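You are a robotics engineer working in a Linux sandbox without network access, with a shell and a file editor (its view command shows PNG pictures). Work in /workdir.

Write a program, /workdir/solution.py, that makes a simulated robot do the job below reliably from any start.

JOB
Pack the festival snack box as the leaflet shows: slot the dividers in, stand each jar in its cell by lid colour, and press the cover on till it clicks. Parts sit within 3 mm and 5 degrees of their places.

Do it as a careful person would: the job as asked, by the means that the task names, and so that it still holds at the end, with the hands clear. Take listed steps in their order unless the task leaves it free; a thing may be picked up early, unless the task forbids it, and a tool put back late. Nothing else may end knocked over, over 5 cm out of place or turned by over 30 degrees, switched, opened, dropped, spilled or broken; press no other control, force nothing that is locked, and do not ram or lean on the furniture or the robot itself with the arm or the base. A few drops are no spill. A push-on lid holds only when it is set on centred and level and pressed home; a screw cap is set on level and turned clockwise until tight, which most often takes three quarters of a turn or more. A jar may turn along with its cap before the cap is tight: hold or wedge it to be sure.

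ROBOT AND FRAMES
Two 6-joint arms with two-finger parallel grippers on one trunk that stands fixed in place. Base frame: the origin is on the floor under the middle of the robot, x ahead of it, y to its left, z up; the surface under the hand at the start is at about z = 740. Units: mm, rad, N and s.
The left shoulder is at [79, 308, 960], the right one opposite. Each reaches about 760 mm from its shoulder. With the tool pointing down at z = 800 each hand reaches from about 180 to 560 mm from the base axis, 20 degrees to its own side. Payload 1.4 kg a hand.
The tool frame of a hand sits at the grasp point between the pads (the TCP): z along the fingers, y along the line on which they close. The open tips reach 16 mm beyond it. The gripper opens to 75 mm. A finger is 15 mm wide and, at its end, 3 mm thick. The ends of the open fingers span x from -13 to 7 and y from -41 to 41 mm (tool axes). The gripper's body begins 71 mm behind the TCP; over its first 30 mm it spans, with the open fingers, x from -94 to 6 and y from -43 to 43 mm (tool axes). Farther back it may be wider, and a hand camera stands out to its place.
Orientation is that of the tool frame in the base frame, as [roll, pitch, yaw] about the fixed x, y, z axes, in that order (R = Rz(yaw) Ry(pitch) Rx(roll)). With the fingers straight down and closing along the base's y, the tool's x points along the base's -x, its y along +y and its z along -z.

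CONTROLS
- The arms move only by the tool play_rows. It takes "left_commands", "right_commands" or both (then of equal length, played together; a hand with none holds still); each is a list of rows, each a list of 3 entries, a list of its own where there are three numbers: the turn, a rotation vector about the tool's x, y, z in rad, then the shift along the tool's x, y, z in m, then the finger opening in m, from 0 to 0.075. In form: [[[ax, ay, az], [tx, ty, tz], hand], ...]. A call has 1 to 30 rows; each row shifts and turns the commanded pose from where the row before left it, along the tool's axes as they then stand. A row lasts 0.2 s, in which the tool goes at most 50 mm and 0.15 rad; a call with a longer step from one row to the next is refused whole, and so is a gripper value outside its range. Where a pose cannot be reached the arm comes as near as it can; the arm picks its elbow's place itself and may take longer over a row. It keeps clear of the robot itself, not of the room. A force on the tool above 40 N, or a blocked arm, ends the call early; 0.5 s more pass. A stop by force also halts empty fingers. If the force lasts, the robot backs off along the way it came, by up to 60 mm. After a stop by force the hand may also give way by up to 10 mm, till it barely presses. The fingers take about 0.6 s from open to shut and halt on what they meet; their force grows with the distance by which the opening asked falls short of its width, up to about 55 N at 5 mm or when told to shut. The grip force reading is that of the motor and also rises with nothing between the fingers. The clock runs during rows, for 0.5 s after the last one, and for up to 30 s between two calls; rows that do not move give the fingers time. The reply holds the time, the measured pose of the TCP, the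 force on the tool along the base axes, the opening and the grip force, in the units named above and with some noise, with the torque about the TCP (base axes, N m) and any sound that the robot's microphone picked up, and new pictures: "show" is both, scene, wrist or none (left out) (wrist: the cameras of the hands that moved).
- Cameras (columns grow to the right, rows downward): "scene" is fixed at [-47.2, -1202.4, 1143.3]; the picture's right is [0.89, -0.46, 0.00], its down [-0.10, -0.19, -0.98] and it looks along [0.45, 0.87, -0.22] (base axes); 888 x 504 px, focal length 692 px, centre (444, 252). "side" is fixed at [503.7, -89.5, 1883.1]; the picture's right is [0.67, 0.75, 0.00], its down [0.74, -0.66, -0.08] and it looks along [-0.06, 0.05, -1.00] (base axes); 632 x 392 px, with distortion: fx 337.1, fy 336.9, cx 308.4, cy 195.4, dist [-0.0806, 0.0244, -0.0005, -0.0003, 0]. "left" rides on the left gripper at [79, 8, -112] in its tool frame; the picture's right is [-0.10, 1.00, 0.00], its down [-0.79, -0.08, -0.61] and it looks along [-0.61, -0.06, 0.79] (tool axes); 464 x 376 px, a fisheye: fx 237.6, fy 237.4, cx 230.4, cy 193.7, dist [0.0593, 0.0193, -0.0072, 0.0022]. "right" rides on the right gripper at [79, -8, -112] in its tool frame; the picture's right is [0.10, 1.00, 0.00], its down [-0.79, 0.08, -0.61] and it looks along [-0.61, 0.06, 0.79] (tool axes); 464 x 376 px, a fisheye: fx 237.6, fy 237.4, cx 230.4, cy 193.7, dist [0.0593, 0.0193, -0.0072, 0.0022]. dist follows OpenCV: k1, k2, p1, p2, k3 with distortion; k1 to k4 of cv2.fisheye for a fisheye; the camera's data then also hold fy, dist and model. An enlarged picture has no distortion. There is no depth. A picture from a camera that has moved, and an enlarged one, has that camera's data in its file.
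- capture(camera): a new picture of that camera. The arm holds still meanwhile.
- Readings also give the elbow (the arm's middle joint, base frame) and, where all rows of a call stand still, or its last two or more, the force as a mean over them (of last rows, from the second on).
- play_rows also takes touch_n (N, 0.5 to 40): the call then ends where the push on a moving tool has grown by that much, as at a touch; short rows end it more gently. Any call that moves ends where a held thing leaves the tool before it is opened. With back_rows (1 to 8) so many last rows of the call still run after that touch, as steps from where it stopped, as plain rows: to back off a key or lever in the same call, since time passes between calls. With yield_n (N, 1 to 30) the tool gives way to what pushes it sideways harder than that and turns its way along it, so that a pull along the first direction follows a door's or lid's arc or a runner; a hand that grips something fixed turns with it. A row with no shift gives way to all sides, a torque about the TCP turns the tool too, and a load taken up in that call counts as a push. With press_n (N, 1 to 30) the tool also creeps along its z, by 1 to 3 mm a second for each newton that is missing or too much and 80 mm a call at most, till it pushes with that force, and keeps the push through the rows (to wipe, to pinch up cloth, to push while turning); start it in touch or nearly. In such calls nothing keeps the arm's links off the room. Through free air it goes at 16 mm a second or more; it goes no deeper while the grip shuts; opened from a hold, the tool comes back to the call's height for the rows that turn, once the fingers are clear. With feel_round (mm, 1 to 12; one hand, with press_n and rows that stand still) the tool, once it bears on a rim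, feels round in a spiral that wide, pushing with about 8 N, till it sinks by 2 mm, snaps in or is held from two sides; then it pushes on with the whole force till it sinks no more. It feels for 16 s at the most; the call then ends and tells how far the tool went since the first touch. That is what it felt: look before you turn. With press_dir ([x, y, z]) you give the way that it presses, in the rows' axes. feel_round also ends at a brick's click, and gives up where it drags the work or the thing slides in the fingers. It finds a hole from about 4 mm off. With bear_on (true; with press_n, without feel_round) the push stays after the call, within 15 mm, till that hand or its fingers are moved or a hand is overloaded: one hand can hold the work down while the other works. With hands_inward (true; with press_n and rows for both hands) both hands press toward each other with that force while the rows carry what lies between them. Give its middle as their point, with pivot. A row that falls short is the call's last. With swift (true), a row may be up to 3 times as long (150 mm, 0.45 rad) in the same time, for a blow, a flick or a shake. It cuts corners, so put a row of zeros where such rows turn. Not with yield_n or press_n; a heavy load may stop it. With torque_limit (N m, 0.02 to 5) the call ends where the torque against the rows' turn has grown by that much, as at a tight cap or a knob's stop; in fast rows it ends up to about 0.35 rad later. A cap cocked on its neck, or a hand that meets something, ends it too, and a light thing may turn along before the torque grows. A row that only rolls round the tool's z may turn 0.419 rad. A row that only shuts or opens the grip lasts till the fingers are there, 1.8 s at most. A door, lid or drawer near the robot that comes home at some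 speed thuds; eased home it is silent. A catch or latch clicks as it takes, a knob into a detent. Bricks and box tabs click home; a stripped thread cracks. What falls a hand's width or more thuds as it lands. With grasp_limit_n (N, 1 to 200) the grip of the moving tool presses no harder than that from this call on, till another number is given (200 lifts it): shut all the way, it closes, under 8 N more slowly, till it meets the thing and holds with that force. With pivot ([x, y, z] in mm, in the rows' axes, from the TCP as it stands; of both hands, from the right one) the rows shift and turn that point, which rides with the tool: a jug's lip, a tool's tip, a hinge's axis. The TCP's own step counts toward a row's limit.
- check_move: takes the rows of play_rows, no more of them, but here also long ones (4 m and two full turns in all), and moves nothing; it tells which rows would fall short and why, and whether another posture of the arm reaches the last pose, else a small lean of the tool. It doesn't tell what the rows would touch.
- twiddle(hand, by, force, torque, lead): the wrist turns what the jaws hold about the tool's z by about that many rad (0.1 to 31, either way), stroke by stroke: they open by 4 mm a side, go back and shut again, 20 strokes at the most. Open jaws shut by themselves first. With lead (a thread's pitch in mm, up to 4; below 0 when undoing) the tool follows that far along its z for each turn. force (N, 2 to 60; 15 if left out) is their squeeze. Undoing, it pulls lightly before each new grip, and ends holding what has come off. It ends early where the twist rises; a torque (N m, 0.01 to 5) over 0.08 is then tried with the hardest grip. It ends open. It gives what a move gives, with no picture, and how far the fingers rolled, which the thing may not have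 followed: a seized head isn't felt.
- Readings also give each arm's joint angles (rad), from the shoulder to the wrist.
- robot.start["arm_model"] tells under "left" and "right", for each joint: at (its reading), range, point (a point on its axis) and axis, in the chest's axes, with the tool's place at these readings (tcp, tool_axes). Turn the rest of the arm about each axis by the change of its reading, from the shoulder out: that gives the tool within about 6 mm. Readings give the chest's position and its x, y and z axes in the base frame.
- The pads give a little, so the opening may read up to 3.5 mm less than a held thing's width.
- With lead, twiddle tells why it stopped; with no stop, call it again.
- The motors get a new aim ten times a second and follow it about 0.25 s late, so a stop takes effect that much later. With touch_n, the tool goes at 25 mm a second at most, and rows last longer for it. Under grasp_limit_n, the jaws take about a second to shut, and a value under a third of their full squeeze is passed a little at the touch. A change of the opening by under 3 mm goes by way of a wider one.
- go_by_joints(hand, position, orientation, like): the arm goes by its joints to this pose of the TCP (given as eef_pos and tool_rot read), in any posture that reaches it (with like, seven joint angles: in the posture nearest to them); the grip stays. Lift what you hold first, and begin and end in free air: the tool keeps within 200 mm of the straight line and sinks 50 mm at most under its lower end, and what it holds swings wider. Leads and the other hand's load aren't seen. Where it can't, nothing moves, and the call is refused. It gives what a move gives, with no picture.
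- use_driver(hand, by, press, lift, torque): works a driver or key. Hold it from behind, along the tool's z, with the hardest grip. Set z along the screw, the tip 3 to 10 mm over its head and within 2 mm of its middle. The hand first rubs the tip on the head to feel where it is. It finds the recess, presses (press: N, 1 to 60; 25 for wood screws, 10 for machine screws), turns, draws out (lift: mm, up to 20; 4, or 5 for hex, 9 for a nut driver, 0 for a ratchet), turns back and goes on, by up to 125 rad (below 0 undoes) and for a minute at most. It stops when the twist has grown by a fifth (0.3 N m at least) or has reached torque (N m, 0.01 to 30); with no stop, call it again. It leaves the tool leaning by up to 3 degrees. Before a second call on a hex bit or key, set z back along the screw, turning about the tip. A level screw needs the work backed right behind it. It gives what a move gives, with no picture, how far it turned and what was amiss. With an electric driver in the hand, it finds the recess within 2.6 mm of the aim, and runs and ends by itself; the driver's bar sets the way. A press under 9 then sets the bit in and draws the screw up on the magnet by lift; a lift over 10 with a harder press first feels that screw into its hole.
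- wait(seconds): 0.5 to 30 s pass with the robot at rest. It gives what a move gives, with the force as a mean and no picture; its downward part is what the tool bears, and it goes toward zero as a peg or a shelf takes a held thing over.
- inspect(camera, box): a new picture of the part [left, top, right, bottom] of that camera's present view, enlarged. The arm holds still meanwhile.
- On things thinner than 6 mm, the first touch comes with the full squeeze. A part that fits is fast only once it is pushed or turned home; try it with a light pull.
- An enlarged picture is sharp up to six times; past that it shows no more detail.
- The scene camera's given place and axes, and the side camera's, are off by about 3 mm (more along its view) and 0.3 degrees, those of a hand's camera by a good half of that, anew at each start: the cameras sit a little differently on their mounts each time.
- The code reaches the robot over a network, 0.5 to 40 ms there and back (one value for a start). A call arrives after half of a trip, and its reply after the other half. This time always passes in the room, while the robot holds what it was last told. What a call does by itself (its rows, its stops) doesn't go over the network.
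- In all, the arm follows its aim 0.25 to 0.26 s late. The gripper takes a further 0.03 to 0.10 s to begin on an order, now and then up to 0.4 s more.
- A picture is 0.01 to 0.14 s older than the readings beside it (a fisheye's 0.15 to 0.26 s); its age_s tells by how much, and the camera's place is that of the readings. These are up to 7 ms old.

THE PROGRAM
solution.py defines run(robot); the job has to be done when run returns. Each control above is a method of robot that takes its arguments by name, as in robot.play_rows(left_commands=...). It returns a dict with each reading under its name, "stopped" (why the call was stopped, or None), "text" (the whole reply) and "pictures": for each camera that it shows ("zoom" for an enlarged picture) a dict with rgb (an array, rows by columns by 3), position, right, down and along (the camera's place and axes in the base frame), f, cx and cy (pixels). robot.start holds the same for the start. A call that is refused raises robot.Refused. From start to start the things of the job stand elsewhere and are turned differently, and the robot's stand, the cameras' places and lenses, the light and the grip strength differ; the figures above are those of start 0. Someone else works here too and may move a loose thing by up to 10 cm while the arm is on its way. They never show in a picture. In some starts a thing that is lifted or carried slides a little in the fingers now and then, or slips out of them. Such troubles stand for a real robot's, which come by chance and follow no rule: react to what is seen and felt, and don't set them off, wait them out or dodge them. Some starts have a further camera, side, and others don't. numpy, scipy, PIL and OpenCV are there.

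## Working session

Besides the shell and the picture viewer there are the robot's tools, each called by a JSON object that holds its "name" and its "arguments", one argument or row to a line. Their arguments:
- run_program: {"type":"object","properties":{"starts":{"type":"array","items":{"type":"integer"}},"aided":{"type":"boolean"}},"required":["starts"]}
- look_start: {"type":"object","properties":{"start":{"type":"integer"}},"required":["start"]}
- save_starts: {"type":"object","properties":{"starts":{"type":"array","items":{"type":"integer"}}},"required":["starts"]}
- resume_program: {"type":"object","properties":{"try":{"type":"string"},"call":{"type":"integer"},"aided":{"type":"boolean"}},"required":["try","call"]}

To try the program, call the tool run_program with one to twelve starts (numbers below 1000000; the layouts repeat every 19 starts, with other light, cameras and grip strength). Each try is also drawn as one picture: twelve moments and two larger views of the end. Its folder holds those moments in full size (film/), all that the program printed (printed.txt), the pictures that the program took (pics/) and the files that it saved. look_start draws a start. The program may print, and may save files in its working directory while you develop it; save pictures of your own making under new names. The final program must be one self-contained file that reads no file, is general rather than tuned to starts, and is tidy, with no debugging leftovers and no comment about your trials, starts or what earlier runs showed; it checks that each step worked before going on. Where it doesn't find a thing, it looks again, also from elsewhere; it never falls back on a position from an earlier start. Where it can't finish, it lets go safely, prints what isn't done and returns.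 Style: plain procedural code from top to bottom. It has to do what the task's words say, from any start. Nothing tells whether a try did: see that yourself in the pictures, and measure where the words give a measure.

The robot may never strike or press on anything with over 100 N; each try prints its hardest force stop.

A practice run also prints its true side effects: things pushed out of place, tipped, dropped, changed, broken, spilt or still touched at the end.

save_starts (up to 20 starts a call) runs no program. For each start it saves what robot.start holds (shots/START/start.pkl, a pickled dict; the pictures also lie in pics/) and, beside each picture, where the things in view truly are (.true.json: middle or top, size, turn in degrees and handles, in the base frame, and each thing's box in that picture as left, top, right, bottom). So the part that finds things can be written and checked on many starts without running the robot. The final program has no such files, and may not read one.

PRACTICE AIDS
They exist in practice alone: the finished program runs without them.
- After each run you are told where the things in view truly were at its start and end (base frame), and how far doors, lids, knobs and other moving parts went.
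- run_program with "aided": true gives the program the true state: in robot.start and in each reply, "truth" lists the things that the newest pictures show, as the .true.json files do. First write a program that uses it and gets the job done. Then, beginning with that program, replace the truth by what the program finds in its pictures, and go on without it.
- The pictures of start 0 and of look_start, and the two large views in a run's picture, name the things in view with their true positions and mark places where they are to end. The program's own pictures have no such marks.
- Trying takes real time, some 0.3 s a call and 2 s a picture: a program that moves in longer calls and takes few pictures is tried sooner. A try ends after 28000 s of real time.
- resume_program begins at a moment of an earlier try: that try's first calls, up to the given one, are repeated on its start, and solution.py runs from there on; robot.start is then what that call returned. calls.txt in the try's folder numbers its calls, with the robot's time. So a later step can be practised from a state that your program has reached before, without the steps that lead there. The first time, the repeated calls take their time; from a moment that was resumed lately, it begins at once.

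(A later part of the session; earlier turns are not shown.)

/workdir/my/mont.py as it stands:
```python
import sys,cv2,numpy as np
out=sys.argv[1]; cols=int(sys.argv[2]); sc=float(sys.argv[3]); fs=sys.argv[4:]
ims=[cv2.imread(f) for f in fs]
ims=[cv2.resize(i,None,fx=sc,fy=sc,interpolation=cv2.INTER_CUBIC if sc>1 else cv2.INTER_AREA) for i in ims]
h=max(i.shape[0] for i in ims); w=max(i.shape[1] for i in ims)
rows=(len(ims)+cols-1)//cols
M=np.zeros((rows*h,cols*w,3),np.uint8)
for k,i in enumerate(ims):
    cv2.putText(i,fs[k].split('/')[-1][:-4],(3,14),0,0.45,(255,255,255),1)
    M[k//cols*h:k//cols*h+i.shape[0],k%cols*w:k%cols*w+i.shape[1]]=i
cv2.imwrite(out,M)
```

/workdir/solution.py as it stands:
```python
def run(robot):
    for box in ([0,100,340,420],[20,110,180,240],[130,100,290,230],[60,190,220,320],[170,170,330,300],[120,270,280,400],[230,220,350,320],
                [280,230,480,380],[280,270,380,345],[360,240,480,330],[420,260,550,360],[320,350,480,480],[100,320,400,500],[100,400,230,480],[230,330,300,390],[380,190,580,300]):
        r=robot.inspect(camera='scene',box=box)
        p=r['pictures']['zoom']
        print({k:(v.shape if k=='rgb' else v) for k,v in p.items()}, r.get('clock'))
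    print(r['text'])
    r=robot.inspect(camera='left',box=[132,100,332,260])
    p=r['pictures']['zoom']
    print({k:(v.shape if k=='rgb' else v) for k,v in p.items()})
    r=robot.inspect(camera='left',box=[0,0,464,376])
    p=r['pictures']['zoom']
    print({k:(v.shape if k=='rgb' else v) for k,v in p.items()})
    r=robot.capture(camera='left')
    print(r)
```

View /workdir/my/a.png

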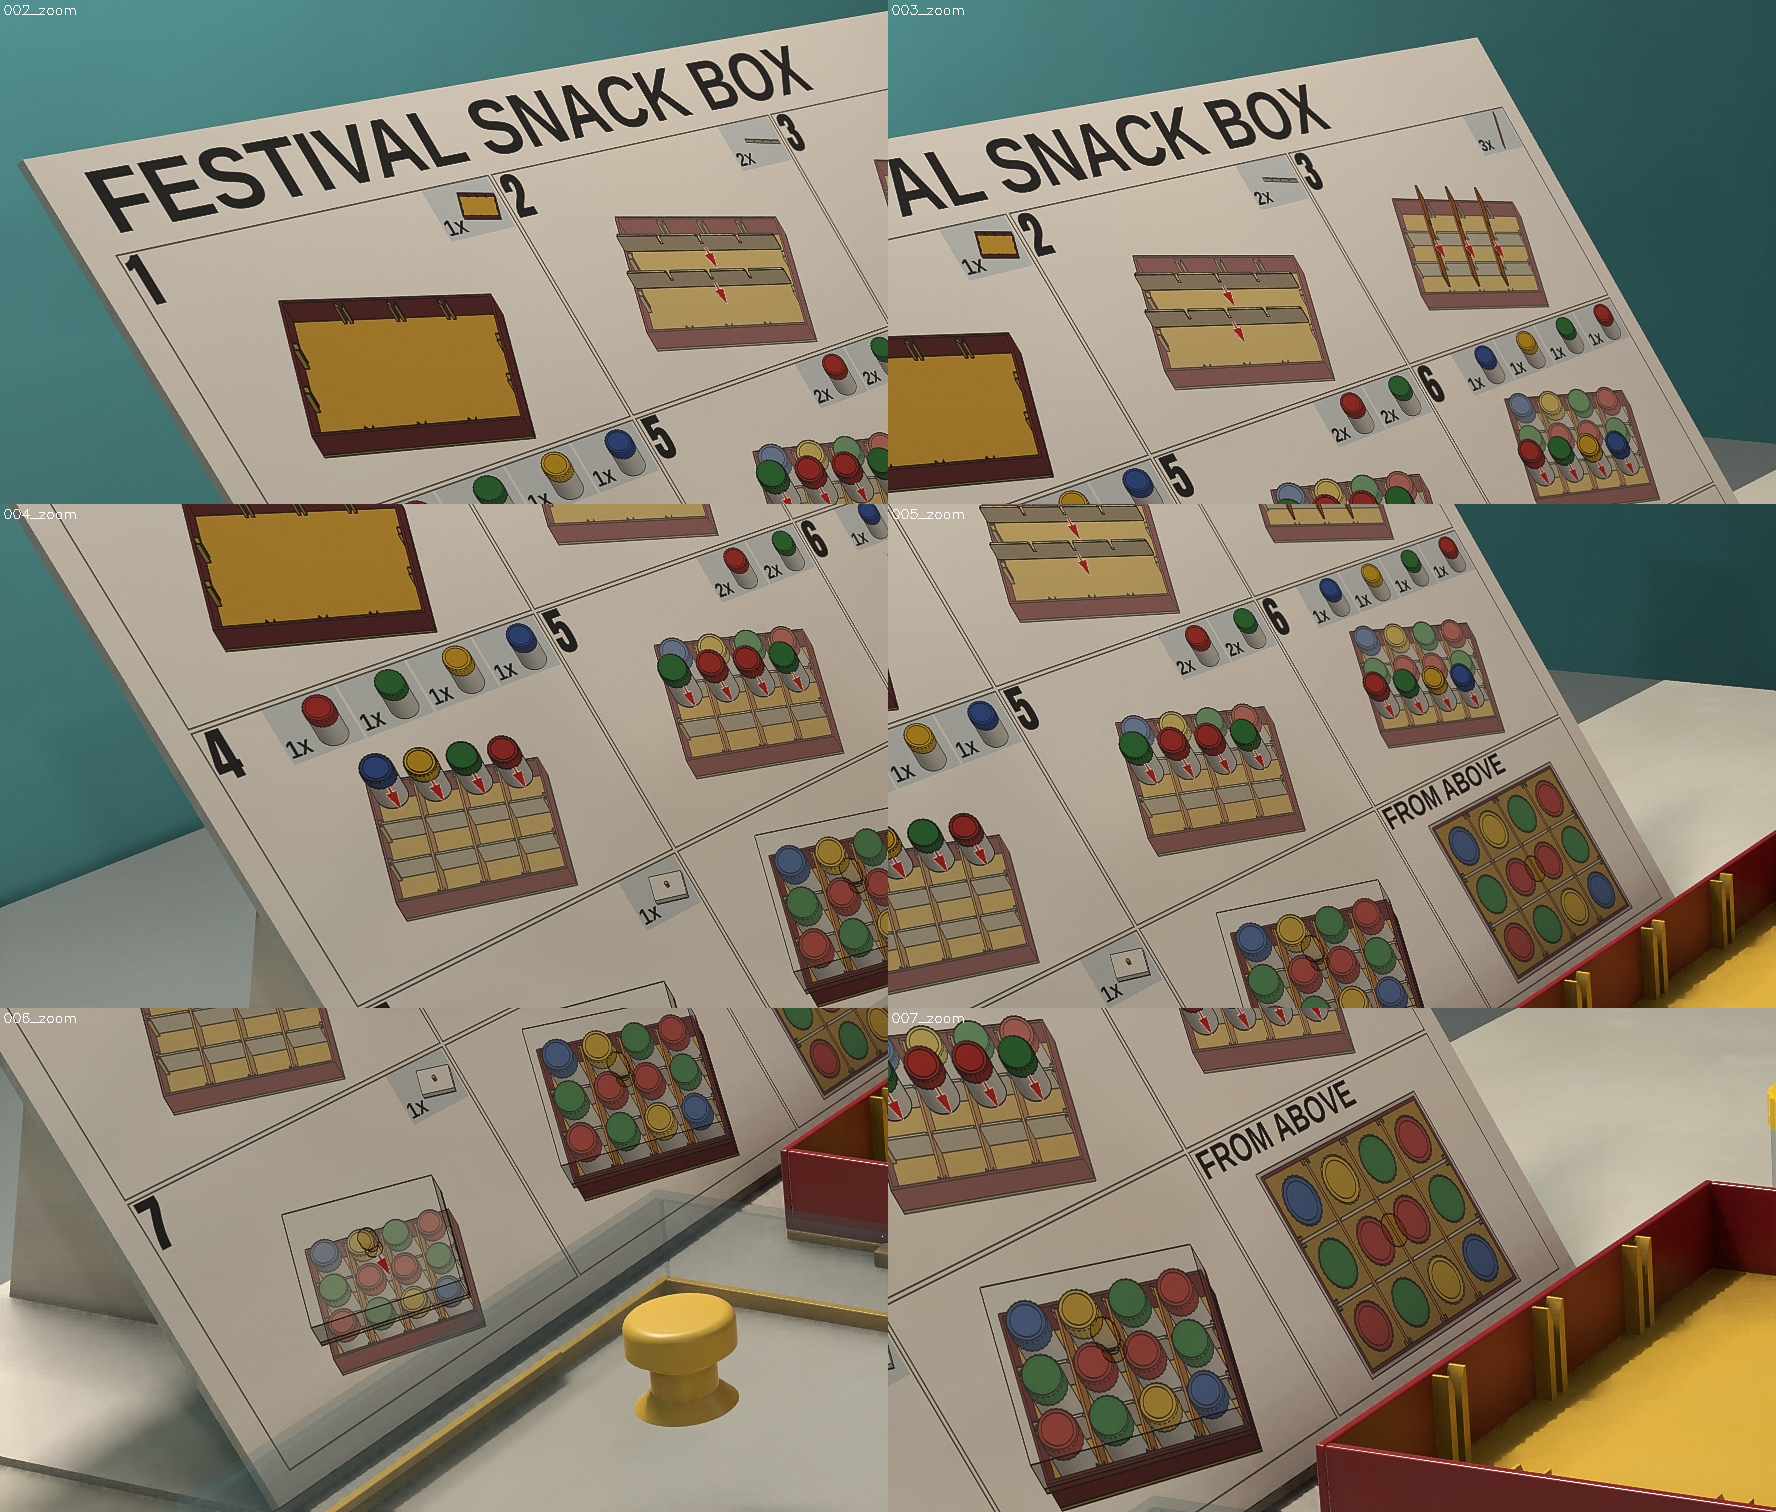

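View /workdir/my/b.png

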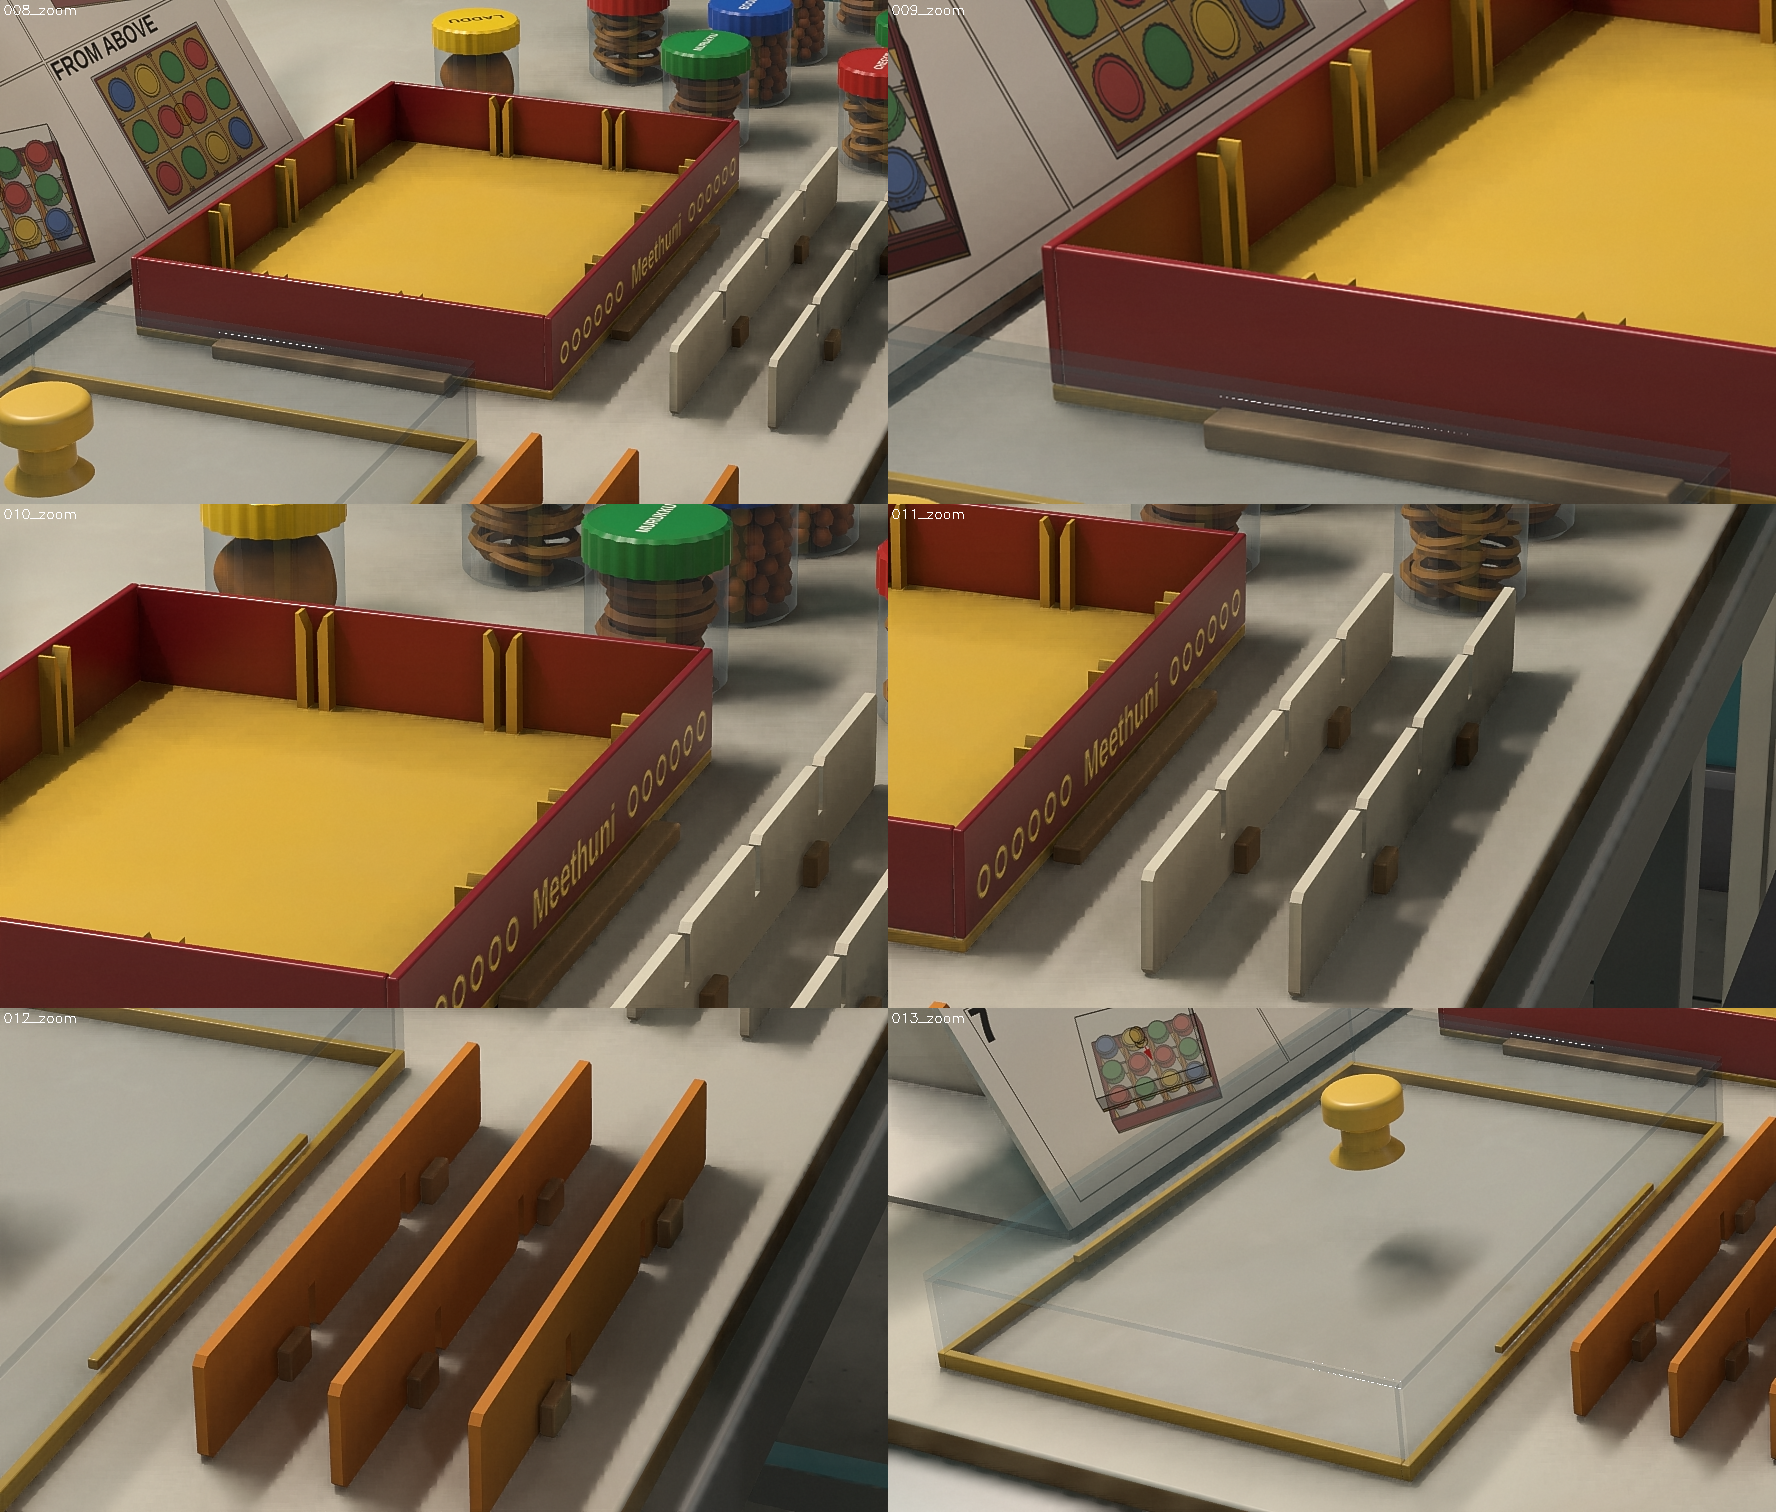

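View /workdir/my/c.png

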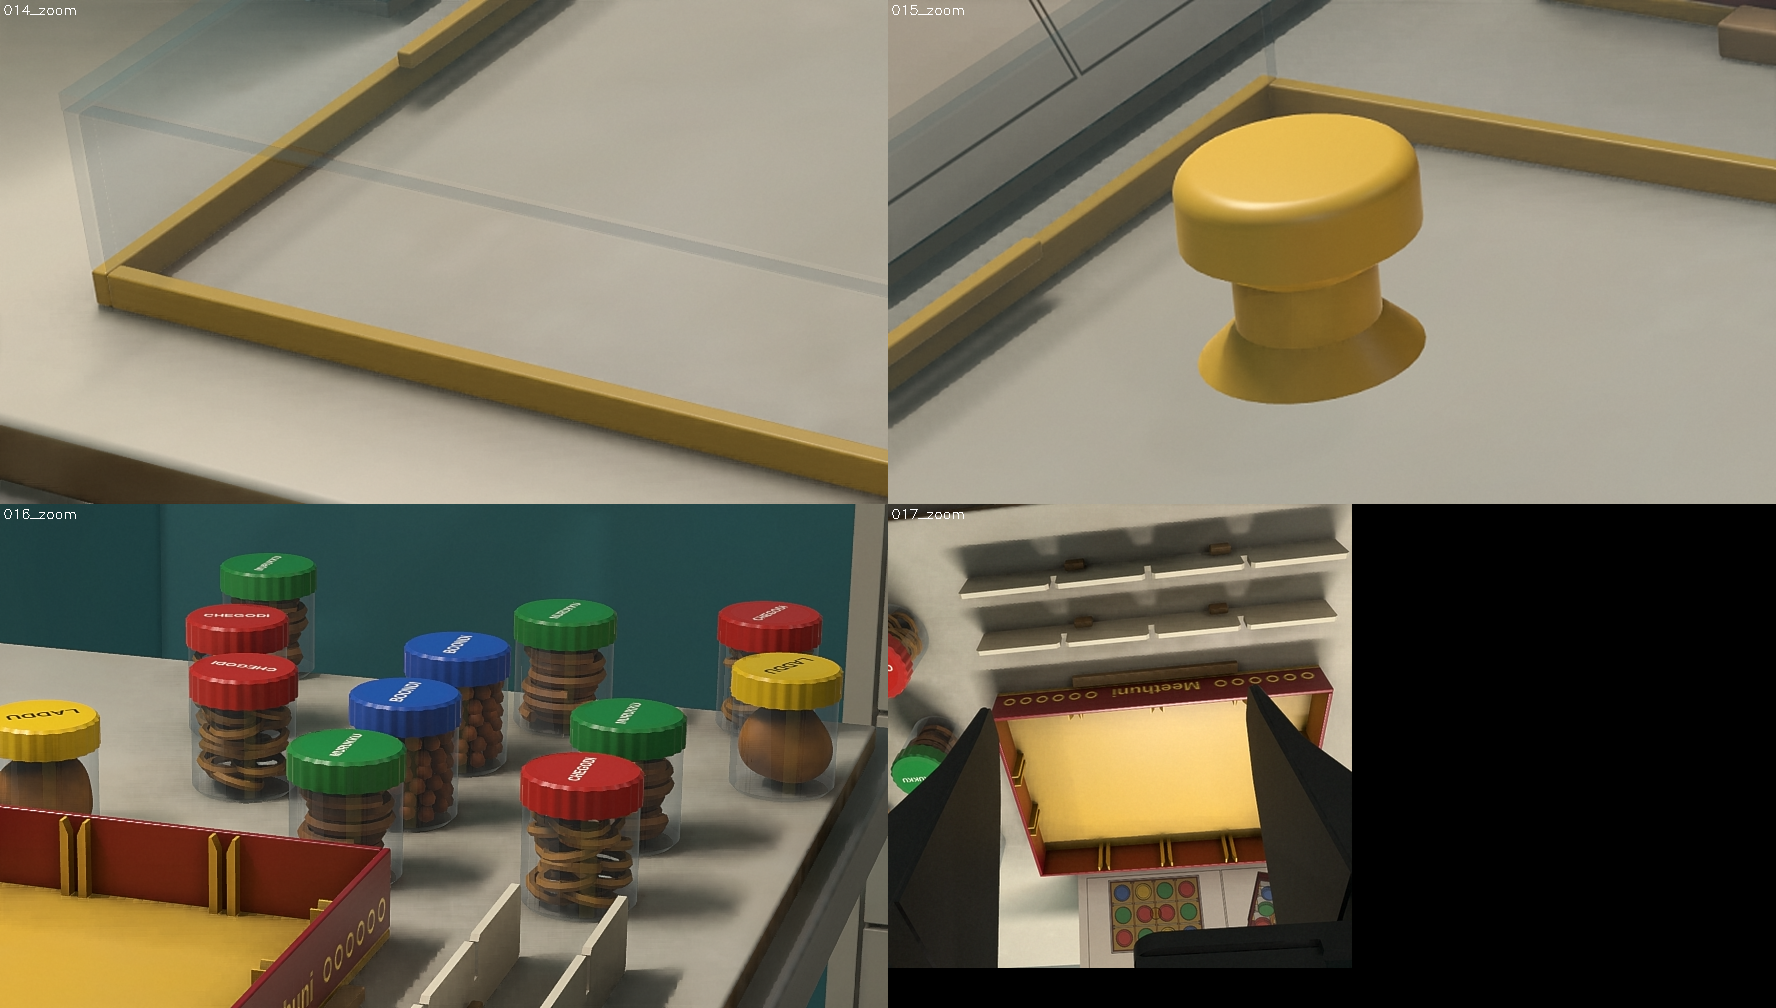

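```bash
cd /workdir
cat > my/m3.py <<'E'
import pickle,numpy as np
from scipy.spatial.transform import Rotation as Ro
np.set_printoptions(precision=3,suppress=True,linewidth=160)
for s in (0,1,5):
  d=pickle.load(open(f'shots/{s}/start.pkl','rb'))
  for h in ('left','right'):
    m=d['arm_model'][h]
    q=np.array([0,0,0,np.pi/2,np.pi/2,np.pi/2,0])
    R=np.eye(3);t=np.zeros(3)
    print(s,h)
    for i in range(7):
        a=np.array(m['axis'][i]);p=np.array(m['point'][i])
        if i==2: continue
        if s==0: print(i,R@p+t,R@a)
        r=Ro.from_rotvec(a/np.linalg.norm(a)*(q[i]-m['at'][i])).as_matrix()
        t=t+R@(p-r@p);R=R@r
    print(R@m['tcp']+t,(R@np.array(m['tool_axes']).T).round(3).tolist())
E
python3 my/m3.py
cat > my/m4.py <<'E'
import json,numpy as np
np.set_printoptions(precision=1,suppress=True,linewidth=160)
def cam(n): return json.load(open(f'runs/002_start8/pics/{n:03d}_zoom.json'))
def ray(c,u,v): return np.array(c['along'])+np.array(c['right'])*(u-c['cx'])/c['f']+np.array(c['down'])*(v-c['cy'])/c['f']
def hit(n,u,v,z,ax=2):
    c=cam(n);r=ray(c,u,v);p=np.array(c['position']);return p+r*(z-p[ax])/r[ax]
def vert(n,b,t,z=752):
    P=hit(n,*b,z); T=hit(n,*t,P[1],1); return P,T
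print('long',vert(11,(1148-888,974-504),(1148-888,872-504)))
print('long',vert(11,(1296-888,997-504),(1296-888,895-504)))
print('short',vert(12,(203,1457-1008),(200,1358-1008)))
print('box near left',vert(8,(553,399),(551,317)))
print('box far left',vert(8,(137,335),(132,259)))
print('box tops',hit(8,740,121,786),hit(8,391,83,786))
print('cover',vert(13,(1411-888,1481-1008),(1404-888,1384-1008)),vert(13,(941-888,1365-1008),(925-888,1275-1008)),vert(13,(1723-888,1135-1008),(1722-888,1057-1008)))
print('leaflet',hit(13,1072-888,1230-1008,753))
y=hit(13,1072-888,1230-1008,753)[1]
print(hit(2,25,160,y,1))
E
python3 my/m4.py
```

```text
0 left
0 [ 60.  300.  -40.9] [ 0.  0. -1.]
1 [ 79.962 299.943   0.   ] [-0.  1.  0.]
3 [ 80.021 299.955 264.051] [-0.  1.  0.]
4 [324.973 300.003 324.018] [-0.  1.  0.]
5 [364.523 300.016 250.01 ] [1. 0. 0.]
6 [325.017 299.972 214.693] [0. 0. 1.]
[280.964 300.028  83.692] [[-1.0, -0.0, -0.0], [-0.0, 1.0, -0.0], [0.0, -0.0, -1.0]]
0 right
0 [  60.  -300.   -40.9] [0. 0. 1.]
1 [  79.99  -300.012    0.   ] [0. 1. 0.]
3 [  80.026 -299.942  264.04 ] [0. 1. 0.]
4 [ 325.023 -300.011  324.01 ] [ 0.  1. -0.]
5 [ 364.52  -300.041  249.92 ] [-1.  0.  0.]
6 [ 324.989 -300.033  214.708] [-0. -0. -1.]
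[ 281.014 -299.965   83.662] [[-1.0, 0.0, -0.0], [-0.0, 1.0, -0.0], [0.0, -0.0, -1.0]]
1 left
[281.016 299.974  83.736] [[-1.0, -0.0, -0.0], [-0.0, 1.0, 0.0], [0.0, 0.0, -1.0]]
1 right
[ 281.023 -299.973   83.667] [[-1.0, 0.0, -0.0], [-0.0, 1.0, 0.0], [-0.0, 0.0, -1.0]]
5 left
[280.942 300.02   83.66 ] [[-1.0, -0.0, -0.0], [-0.0, 1.0, -0.0], [0.0, -0.0, -1.0]]
5 right
[ 281.03  -299.931   83.667] [[-1.0, -0.0, -0.0], [-0.0, 1.0, 0.0], [0.0, 0.0, -1.0]]
long (array([326.6, 168.4, 752. ]), array([326.7, 168.4, 779.7]))
long (array([288.5, 168.2, 752. ]), array([288.9, 168.2, 779.3]))
short (array([350.1, 418.4, 752. ]), array([349.3, 418.4, 779.6]))
box near left (array([373.8, 171.5, 752. ]), array([374.1, 171.5, 785.7]))
box far left (array([552.7, 172.8, 752. ]), array([552.2, 172.8, 785.1]))
box tops [372.1 -61.1 786. ] [549.7 -58.9 786. ]
cover (array([384.1, 465.1, 752. ]), array([383.4, 465.1, 787.7])) (array([571.3, 464.5, 752. ]), array([571.1, 464.5, 787.6])) (array([383.3, 221.8, 752. ]), array([382.8, 221.8, 788.9]))
leaflet [590.8 378.4 753. ]
[ 740.   378.4 1015.9]
```

```bash
cd /workdir && cat > my/kin.py <<'E'
import numpy as np
from scipy.spatial.transform import Rotation

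SHOULDER_Y = {'left': 300.0, 'right': -300.0}
FOREARM = np.hypot(245.0, 60.0)
FOREARM_KINK = np.arctan2(60.0, 245.0)
TOOL_DOWN = np.diag([-1.0, 1.0, -1.0])

def rot(v):
    return Rotation.from_rotvec(np.array(v,float)).as_matrix()
def rotvec(R):
    return Rotation.from_matrix(R).as_rotvec()
def frame(R, p):
    T = np.eye(4); T[:3, :3] = R; T[:3, 3] = p
    return T
def inv(T):
    return frame(T[:3,:3].T, -T[:3,:3].T@T[:3,3])
def tool_axes(heading, tilt=0.0, lean=0.0):
    """heading: way from the camera to the fingers; tilt: fingers swung that way; lean: swung to the left of it."""
    return rot([0, 0, heading]) @ rot([lean, 0, 0]) @ rot([0, -tilt, 0]) @ TOOL_DOWN
def read_pose(r, hand):
    return frame(Rotation.from_euler('xyz', r[hand + '_tool_rot']).as_matrix(), r[hand + '_eef_pos'])
def read_joints(r, hand):
    q = np.delete(np.array(r[hand + '_joint angles'], float), 2)
    if hand == 'left':
        return np.array([-q[0], q[1], np.pi/2-q[2], q[3]-np.pi/2, q[4]-np.pi/2, q[5]])
    return np.array([q[0], q[1], np.pi/2-q[2], q[3]-np.pi/2, np.pi/2-q[4], -q[5]])
LINKS = np.array([[60,0,960],[20,0,0],[0,0,264],[245,0,60],[0,0,-74],[0,0,0]],float)
AXES = np.array([[0,0,1],[0,1,0],[0,1,0],[0,1,0],[1,0,0],[0,0,1]],float)
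def fk(hand, q, all=False):
    T = frame(np.eye(3), [0, SHOULDER_Y[hand], 0]); out=[]
    for l, a, v in zip(LINKS, AXES, q):
        T = T @ frame(rot(a*v), l); out.append(T)
    T = T @ frame(TOOL_DOWN, [-44, 0, -166.3])
    return out+[T] if all else T
def ik(hand, T):
    """returns q, stretch (distance shoulder-wrist)"""
    w = (T @ [-44, 0, -166.3, 1])[:3] - [60, SHOULDER_Y[hand], 960]
    q0 = np.arctan2(w[1], w[0])
    M = rot([0, 0, -q0]) @ T[:3, :3] @ TOOL_DOWN
    pitch, q4, q5 = Rotation.from_matrix(M).as_euler('YXZ')
    r = np.hypot(w[0], w[1]) - 20 + 74*np.sin(pitch); z = w[2] + 74*np.cos(pitch)
    d = np.hypot(r, z); e = min(d, 264+FOREARM-1e-6)
    a = np.arccos(np.clip((264**2+e*e-FOREARM**2)/(2*264*e),-1,1)); b = np.arccos(np.clip((FOREARM**2+e*e-264**2)/(2*FOREARM*e),-1,1))
    el = np.arctan2(z, r)
    q1 = np.pi/2 - el - a
    fore = b - el + FOREARM_KINK
    return np.array([q0, q1, fore-q1, pitch-fore, q4, q5]), d
E
cat > my/m5.py <<'E'
import sys; sys.path.insert(0,'my')
from kin import *
import pickle
np.set_printoptions(precision=3,suppress=True,linewidth=160)
for s in (0,1,5):
  d=pickle.load(open(f'shots/{s}/start.pkl','rb'))
  for h in ('left','right'):
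    T=read_pose(d,h); print(d[h+'_joint angles'],ik(h,T), read_joints(d,h), fk(h,ik(h,T)[0])[:3,3]-T[:3,3])
E
python3 my/m5.py
```

```text
[-0.387, 0.115, 0.0, 1.77, 1.278, 1.585, -0.375] (array([ 0.387,  0.116,  0.197, -0.292,  0.014, -0.376]), np.float64(372.8627076423541)) [ 0.387  0.115 -0.199 -0.293  0.014 -0.375] [-0. -0.  0.]
[0.3, 0.26, 0.0, 1.576, 1.304, 1.56, 0.29] (array([ 0.3  ,  0.26 ,  0.004, -0.266,  0.011, -0.289]), np.float64(405.4861408864278)) [ 0.3    0.26  -0.005 -0.267  0.011 -0.29 ] [-0. -0.  0.]
[0.44, 0.115, 0.0, 1.517, 1.503, 1.559, 0.433] (array([-0.441,  0.117, -0.056, -0.067, -0.012,  0.433]), np.float64(414.95726648344447)) [-0.44   0.115  0.054 -0.068 -0.012  0.433] [0. 0. 0.]
[-0.503, 0.099, 0.0, 1.782, 1.267, 1.58, -0.49] (array([-0.503,  0.1  ,  0.212, -0.303, -0.009,  0.492]), np.float64(370.2836018639489)) [-0.503  0.099 -0.211 -0.304 -0.009  0.49 ] [-0.  0.  0.]
[0.48, 0.173, 0.0, 1.688, 1.281, 1.559, 0.469] (array([-0.48 ,  0.172,  0.117, -0.289, -0.012,  0.469]), np.float64(386.85131342022777)) [-0.48   0.173 -0.117 -0.29  -0.012  0.469] [ 0.  0. -0.]
[-0.527, 0.106, 0.0, 1.768, 1.281, 1.578, -0.513] (array([-0.527,  0.107,  0.197, -0.29 , -0.007,  0.513]), np.float64(372.90800291463864)) [-0.527  0.106 -0.197 -0.29  -0.007  0.513] [0. 0. 0.]
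```

```bash
cd /workdir && sed -i 's#np.pi/2-q\[2\]#q[2]-np.pi/2#' my/kin.py && cat > my/mv0.py <<'E'
import pickle,time
np.set_printoptions(precision=2,suppress=True,linewidth=200)
LOG=[]
CMD={};GAP={'left':74.9,'right':74.9}
def rows_to(A,B,gap,step=20,turn=0.1):
    D=inv(A)@B; rv=rotvec(D[:3,:3])
    n=int(max(1,np.ceil(np.linalg.norm(D[:3,3])/step),np.ceil(np.linalg.norm(rv)/turn)))
    out=[];P=np.eye(4)
    for i in range(1,n+1):
        N=frame(rot(rv*i/n),D[:3,3]*i/n);S=inv(P)@N;P=N
        out.append([rotvec(S[:3,:3]).tolist(),(S[:3,3]/1000).tolist(),gap/1000])
    return out
def go(robot,hand,T,gap=None,tag='',step=20,hold=0,**kw):
    if gap is not None: GAP[hand]=gap
    rows=rows_to(CMD[hand],T,GAP[hand],step)+[[[0,0,0],[0,0,0],GAP[hand]/1000]]*hold
    for i in range(0,len(rows),30):
        r=robot.play_rows(**{hand+'_commands':rows[i:i+30]},**kw)
    CMD[hand]=T.copy()
    M=read_pose(r,hand)
    print(tag,hand,r['clock'],'cmd',T[:3,3],'err',M[:3,3]-T[:3,3],'dq',np.degrees(ik(hand,M)[0]-ik(hand,T)[0]),'F',r[hand+'_force'],'w',r[hand+'_width'],round(ik(hand,T)[1]),r['stopped'])
    LOG.append(dict(kind='move',hand=hand,cmd=T.copy(),r={k:v for k,v in r.items() if k not in('pictures',)},tag=tag))
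    return r
def zoom(robot,cam,box,tag=''):
    r=robot.inspect(camera=cam,box=[int(b) for b in box])
    LOG.append(dict(kind='pic',cam=cam,pic=r['pictures']['zoom'],truth=r.get('truth'),tag=tag))
    return r['pictures']['zoom']
def fixed_zoom(robot,cam,P,half,tag=''):
    c=robot.start['pictures'][cam]; d=np.array(P)-c['position']; z=d@c['along']
    x,y=d@c['right']/z,d@c['down']/z
    k=1+c['dist'][0]*(x*x+y*y) if 'dist' in c else 1
    u,v=c['cx']+c['f']*x*k,c['cy']+c['f']*y*k; h=half*c['f']/z
    H,W=c['rgb'].shape[:2]
    return zoom(robot,cam,[max(0,u-h),max(0,v-h*.6),min(W,u+h),min(H,v+h*.6)],tag)
def save():
    pickle.dump(LOG,open('log.pkl','wb'))
E
cat > my/e1.py <<'E'
def run(robot):
    t0=time.time()
    for h in GAP: CMD[h]=read_pose(robot.start,h)
    L=[t['centre'] for t in robot.start['truth'] if t['name']=='long divider']
    B=np.array([min(l[0] for l in L)+175,L[0][1],752.])
    fixed_zoom(robot,'side',B+[0,0,30],250)
    for dx in(-50,50):
        for dy in(-70,70): fixed_zoom(robot,'side',B+[dx,dy,30],130)
    fixed_zoom(robot,'side',B+[15,290,30],250)
    h='left'
    for i in range(3): r=go(robot,h,CMD[h],tag='zero')
    print(r['text'])
    fixed_zoom(robot,'scene',CMD[h][:3,3]+[20,0,30],110)
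    T=frame(tool_axes(-.5,.3),B+[0,0,110])
    r=go(robot,h,T,tag='go')
    for i in range(3): r=go(robot,h,CMD[h],tag='zero')
    for ax in range(3):
        for s in [1]*5+[-1]*8+[1]*3:
            T=CMD[h].copy();T[ax,3]+=s*1.5
            go(robot,h,T,tag=f'ax{ax}')
    for s in [1]*5+[-1]*8+[1]*3:
        T=CMD[h].copy();T[:3,:3]=rot([0,0,s*.01])@T[:3,:3]
        go(robot,h,T,tag=f'yaw')
    print(time.time()-t0)
    for g in (75,55,44,26,12,3,0):
        go(robot,h,CMD[h],gap=g,hold=3)
        zoom(robot,h,[72,30,392,350],tag=f'gap{g}')
    zoom(robot,h,[172,110,292,230])
    print(time.time()-t0)
    for hd in (-1.85,-.3):
      for g in (0,44):
        r=go(robot,h,frame(tool_axes(hd,0),B+[-60,60,130]),gap=g,hold=3)
        fixed_zoom(robot,'scene',np.array(r['left_eef_pos'])+[0,0,30],110)
    save()
E
cat my/kin.py my/mv0.py my/e1.py > solution.py
```

```text
(no output)
```

{"name": "run_program", "arguments": {
  "starts": [8],
  "aided": true
}}

```text
start 8: the program ran to its end; ended at 75 s after 101 calls; force stops 0; side effects: none; picture: runs/003_start8/film.png
truly, at the start (base frame, mm): long divider middle [292.0, 50.0, 766.0], turned -90.0 degrees; long divider middle [330.0, 50.0, 766.0], turned -90.0 degrees; short divider middle [282.0, 330.0, 766.0], turned -90.0 degrees; short divider middle [317.0, 330.0, 766.0], turned -90.0 degrees; short divider middle [352.0, 330.0, 766.0], turned -90.0 degrees; boondi jar middle [412.0, -275.0, 778.0], turned -90.0 degrees; laddu jar middle [535.0, -124.0, 778.0], turned 39.0 degrees; murukku jar middle [322.0, -200.0, 778.0], turned -90.0 degrees; chegodi jar middle [515.0, -289.0, 778.0], turned -163.0 degrees; murukku jar middle [412.0, -125.0, 778.0], turned -90.0 degrees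; chegodi jar middle [298.0, -369.0, 778.0], turned -105.0 degrees; chegodi jar middle [485.0, -214.0, 778.0], turned -5.0 degrees; murukku jar middle [383.0, -344.0, 778.0], turned -98.0 degrees; chegodi jar middle [322.0, -125.0, 778.0], turned -90.0 degrees; murukku jar middle [534.0, -383.0, 778.0], turned -90.0 degrees; laddu jar middle [276.0, -287.0, 778.0], turned 65.0 degrees
truly, at the end (base frame, mm): long divider middle [292.0, 50.0, 766.0], turned -90.0 degrees; long divider middle [330.0, 50.0, 766.0], turned -90.0 degrees; short divider middle [282.0, 330.0, 766.0], turned -90.0 degrees; short divider middle [317.0, 330.0, 766.0], turned -90.0 degrees; short divider middle [352.0, 330.0, 766.0], turned -90.0 degrees; boondi jar middle [412.0, -275.0, 778.0], turned -90.0 degrees; laddu jar middle [535.0, -124.0, 778.0], turned 39.0 degrees; murukku jar middle [322.0, -200.0, 778.0], turned -90.0 degrees; chegodi jar middle [515.0, -289.0, 778.0], turned -163.0 degrees; murukku jar middle [412.0, -125.0, 778.0], turned -90.0 degrees; chegodi jar middle [298.0, -369.0, 778.0], turned -105.0 degrees; chegodi jar middle [485.0, -214.0, 778.0], turned -5.0 degrees; murukku jar middle [383.0, -344.0, 778.0], turned -98.0 degrees; chegodi jar middle [322.0, -125.0, 778.0], turned -90.0 degrees; murukku jar middle [534.0, -383.0, 778.0], turned -90.0 degrees; laddu jar middle [276.0, -287.0, 778.0], turned 65.0 degrees
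  50. 862.] err [-0.6  2.  -0.3] dq [ 0.05 -0.05  0.11  0.26  0.58  0.91] F [-1.2, 0.7, -0.1] w 75.1 452 None
yaw left 48.8 cmd [467.  50. 862.] err [-0.2  2.6 -0.3] dq [ 0.08 -0.03  0.09  0.27  0.73  0.83] F [0.2, -0.5, -0.7] w 75.1 452 None
yaw left 49.5 cmd [467.  50. 862.] err [-0.4  2.3 -0.3] dq [-0.01 -0.03  0.09  0.28  0.89  0.97] F [0.3, -0.1, 0.1] w 75.1 452 None
yaw left 50.2 cmd [467.  50. 862.] err [-0.4  2.4 -0.3] dq [-0.08 -0.04  0.11  0.27  1.14  1.04] F [-0.1, -0.7, 0.0] w 75.1 452 None
yaw left 50.9 cmd [467.  50. 862.] err [-0.4  2.3 -0.3] dq [-0.01 -0.05  0.12  0.25  0.91  1.02] F [-1.7, 1.5, -0.4] w 75.1 452 None
yaw left 51.6 cmd [467.  50. 862.] err [-0.4  2.4 -0.3] dq [ 0.01 -0.06  0.14  0.23  0.74  0.46] F [-0.2, -0.9, 0.0] w 75.1 452 None
yaw left 52.4 cmd [467.  50. 862.] err [-0.6  1.9 -0.2] dq [-0.05 -0.05  0.09  0.26  0.58 -0.04] F [0.1, 0.4, 0.1] w 75.1 452 None
yaw left 53.1 cmd [467.  50. 862.] err [-0.5  2.  -0.3] dq [-0.02 -0.04  0.1   0.24  0.41 -0.61] F [-0.4, 0.4, 0.2] w 75.1 452 None
31.614884853363037
 left 54.4 cmd [467.  50. 862.] err [-0.5  1.9 -0.2] dq [-0.03 -0.03  0.06  0.27  0.41 -0.6 ] F [-0.3, 1.7, -0.2] w 75.1 452 None
 left 55.9 cmd [467.  50. 862.] err [-0.5  1.9 -0.2] dq [-0.03 -0.03  0.06  0.27  0.41 -0.6 ] F [-1.0, 0.3, -0.6] w 55.1 452 None
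 left 57.4 cmd [467.  50. 862.] err [-0.3  2.1 -0.1] dq [-0.   -0.07  0.13  0.19  0.44 -0.52] F [-0.7, -0.6, 0.7] w 43.9 452 None
 left 58.9 cmd [467.  50. 862.] err [-0.3  1.9 -0.1] dq [-0.02 -0.05  0.08  0.21  0.44 -0.5 ] F [-0.9, 0.3, -0.7] w 25.9 452 None
 left 60.5 cmd [467.  50. 862.] err [-0.2  2.1 -0.1] dq [ 0.   -0.05  0.09  0.21  0.43 -0.52] F [0.9, 0.4, -0.4] w 12.1 452 None
 left 62.0 cmd [467.  50. 862.] err [-0.3  1.8 -0.1] dq [-0.03 -0.03  0.06  0.22  0.45 -0.49] F [0.2, -0.4, -0.4] w 4.0 452 None
 left 63.3 cmd [467.  50. 862.] err [-0.2  2.  -0.1] dq [-0.01 -0.04  0.07  0.22  0.44 -0.51] F [0.4, 0.0, -0.5] w 0.0 452 None
41.750019788742065
 left 67.2 cmd [407. 110. 882.] err [ 3.7 -1.6 -9.4] dq [ 0.46  1.66 -0.56 -1.02 -0.76  0.82] F [3.4, -2.0, -0.7] w 0.0 420 None
 left 68.8 cmd [407. 110. 882.] err [ 2.1 -0.5 -9. ] dq [ 0.45  1.62 -0.57 -0.49 -0.74  0.54] F [3.2, -1.7, -1.3] w 44.5 420 None
 left 73.1 cmd [407. 110. 882.] err [-1.9 -3.3  4.7] dq [-0.41 -1.27  0.89 -0.65 -0.56 -0.83] F [-1.3, -0.1, -0.3] w 0.0 449 None
 left 74.8 cmd [407. 110. 882.] err [-1.9 -3.2  4.7] dq [-0.4  -1.28  0.91 -0.65 -0.56 -0.84] F [-1.5, 0.2, -0.2] w 44.5 449 None
```

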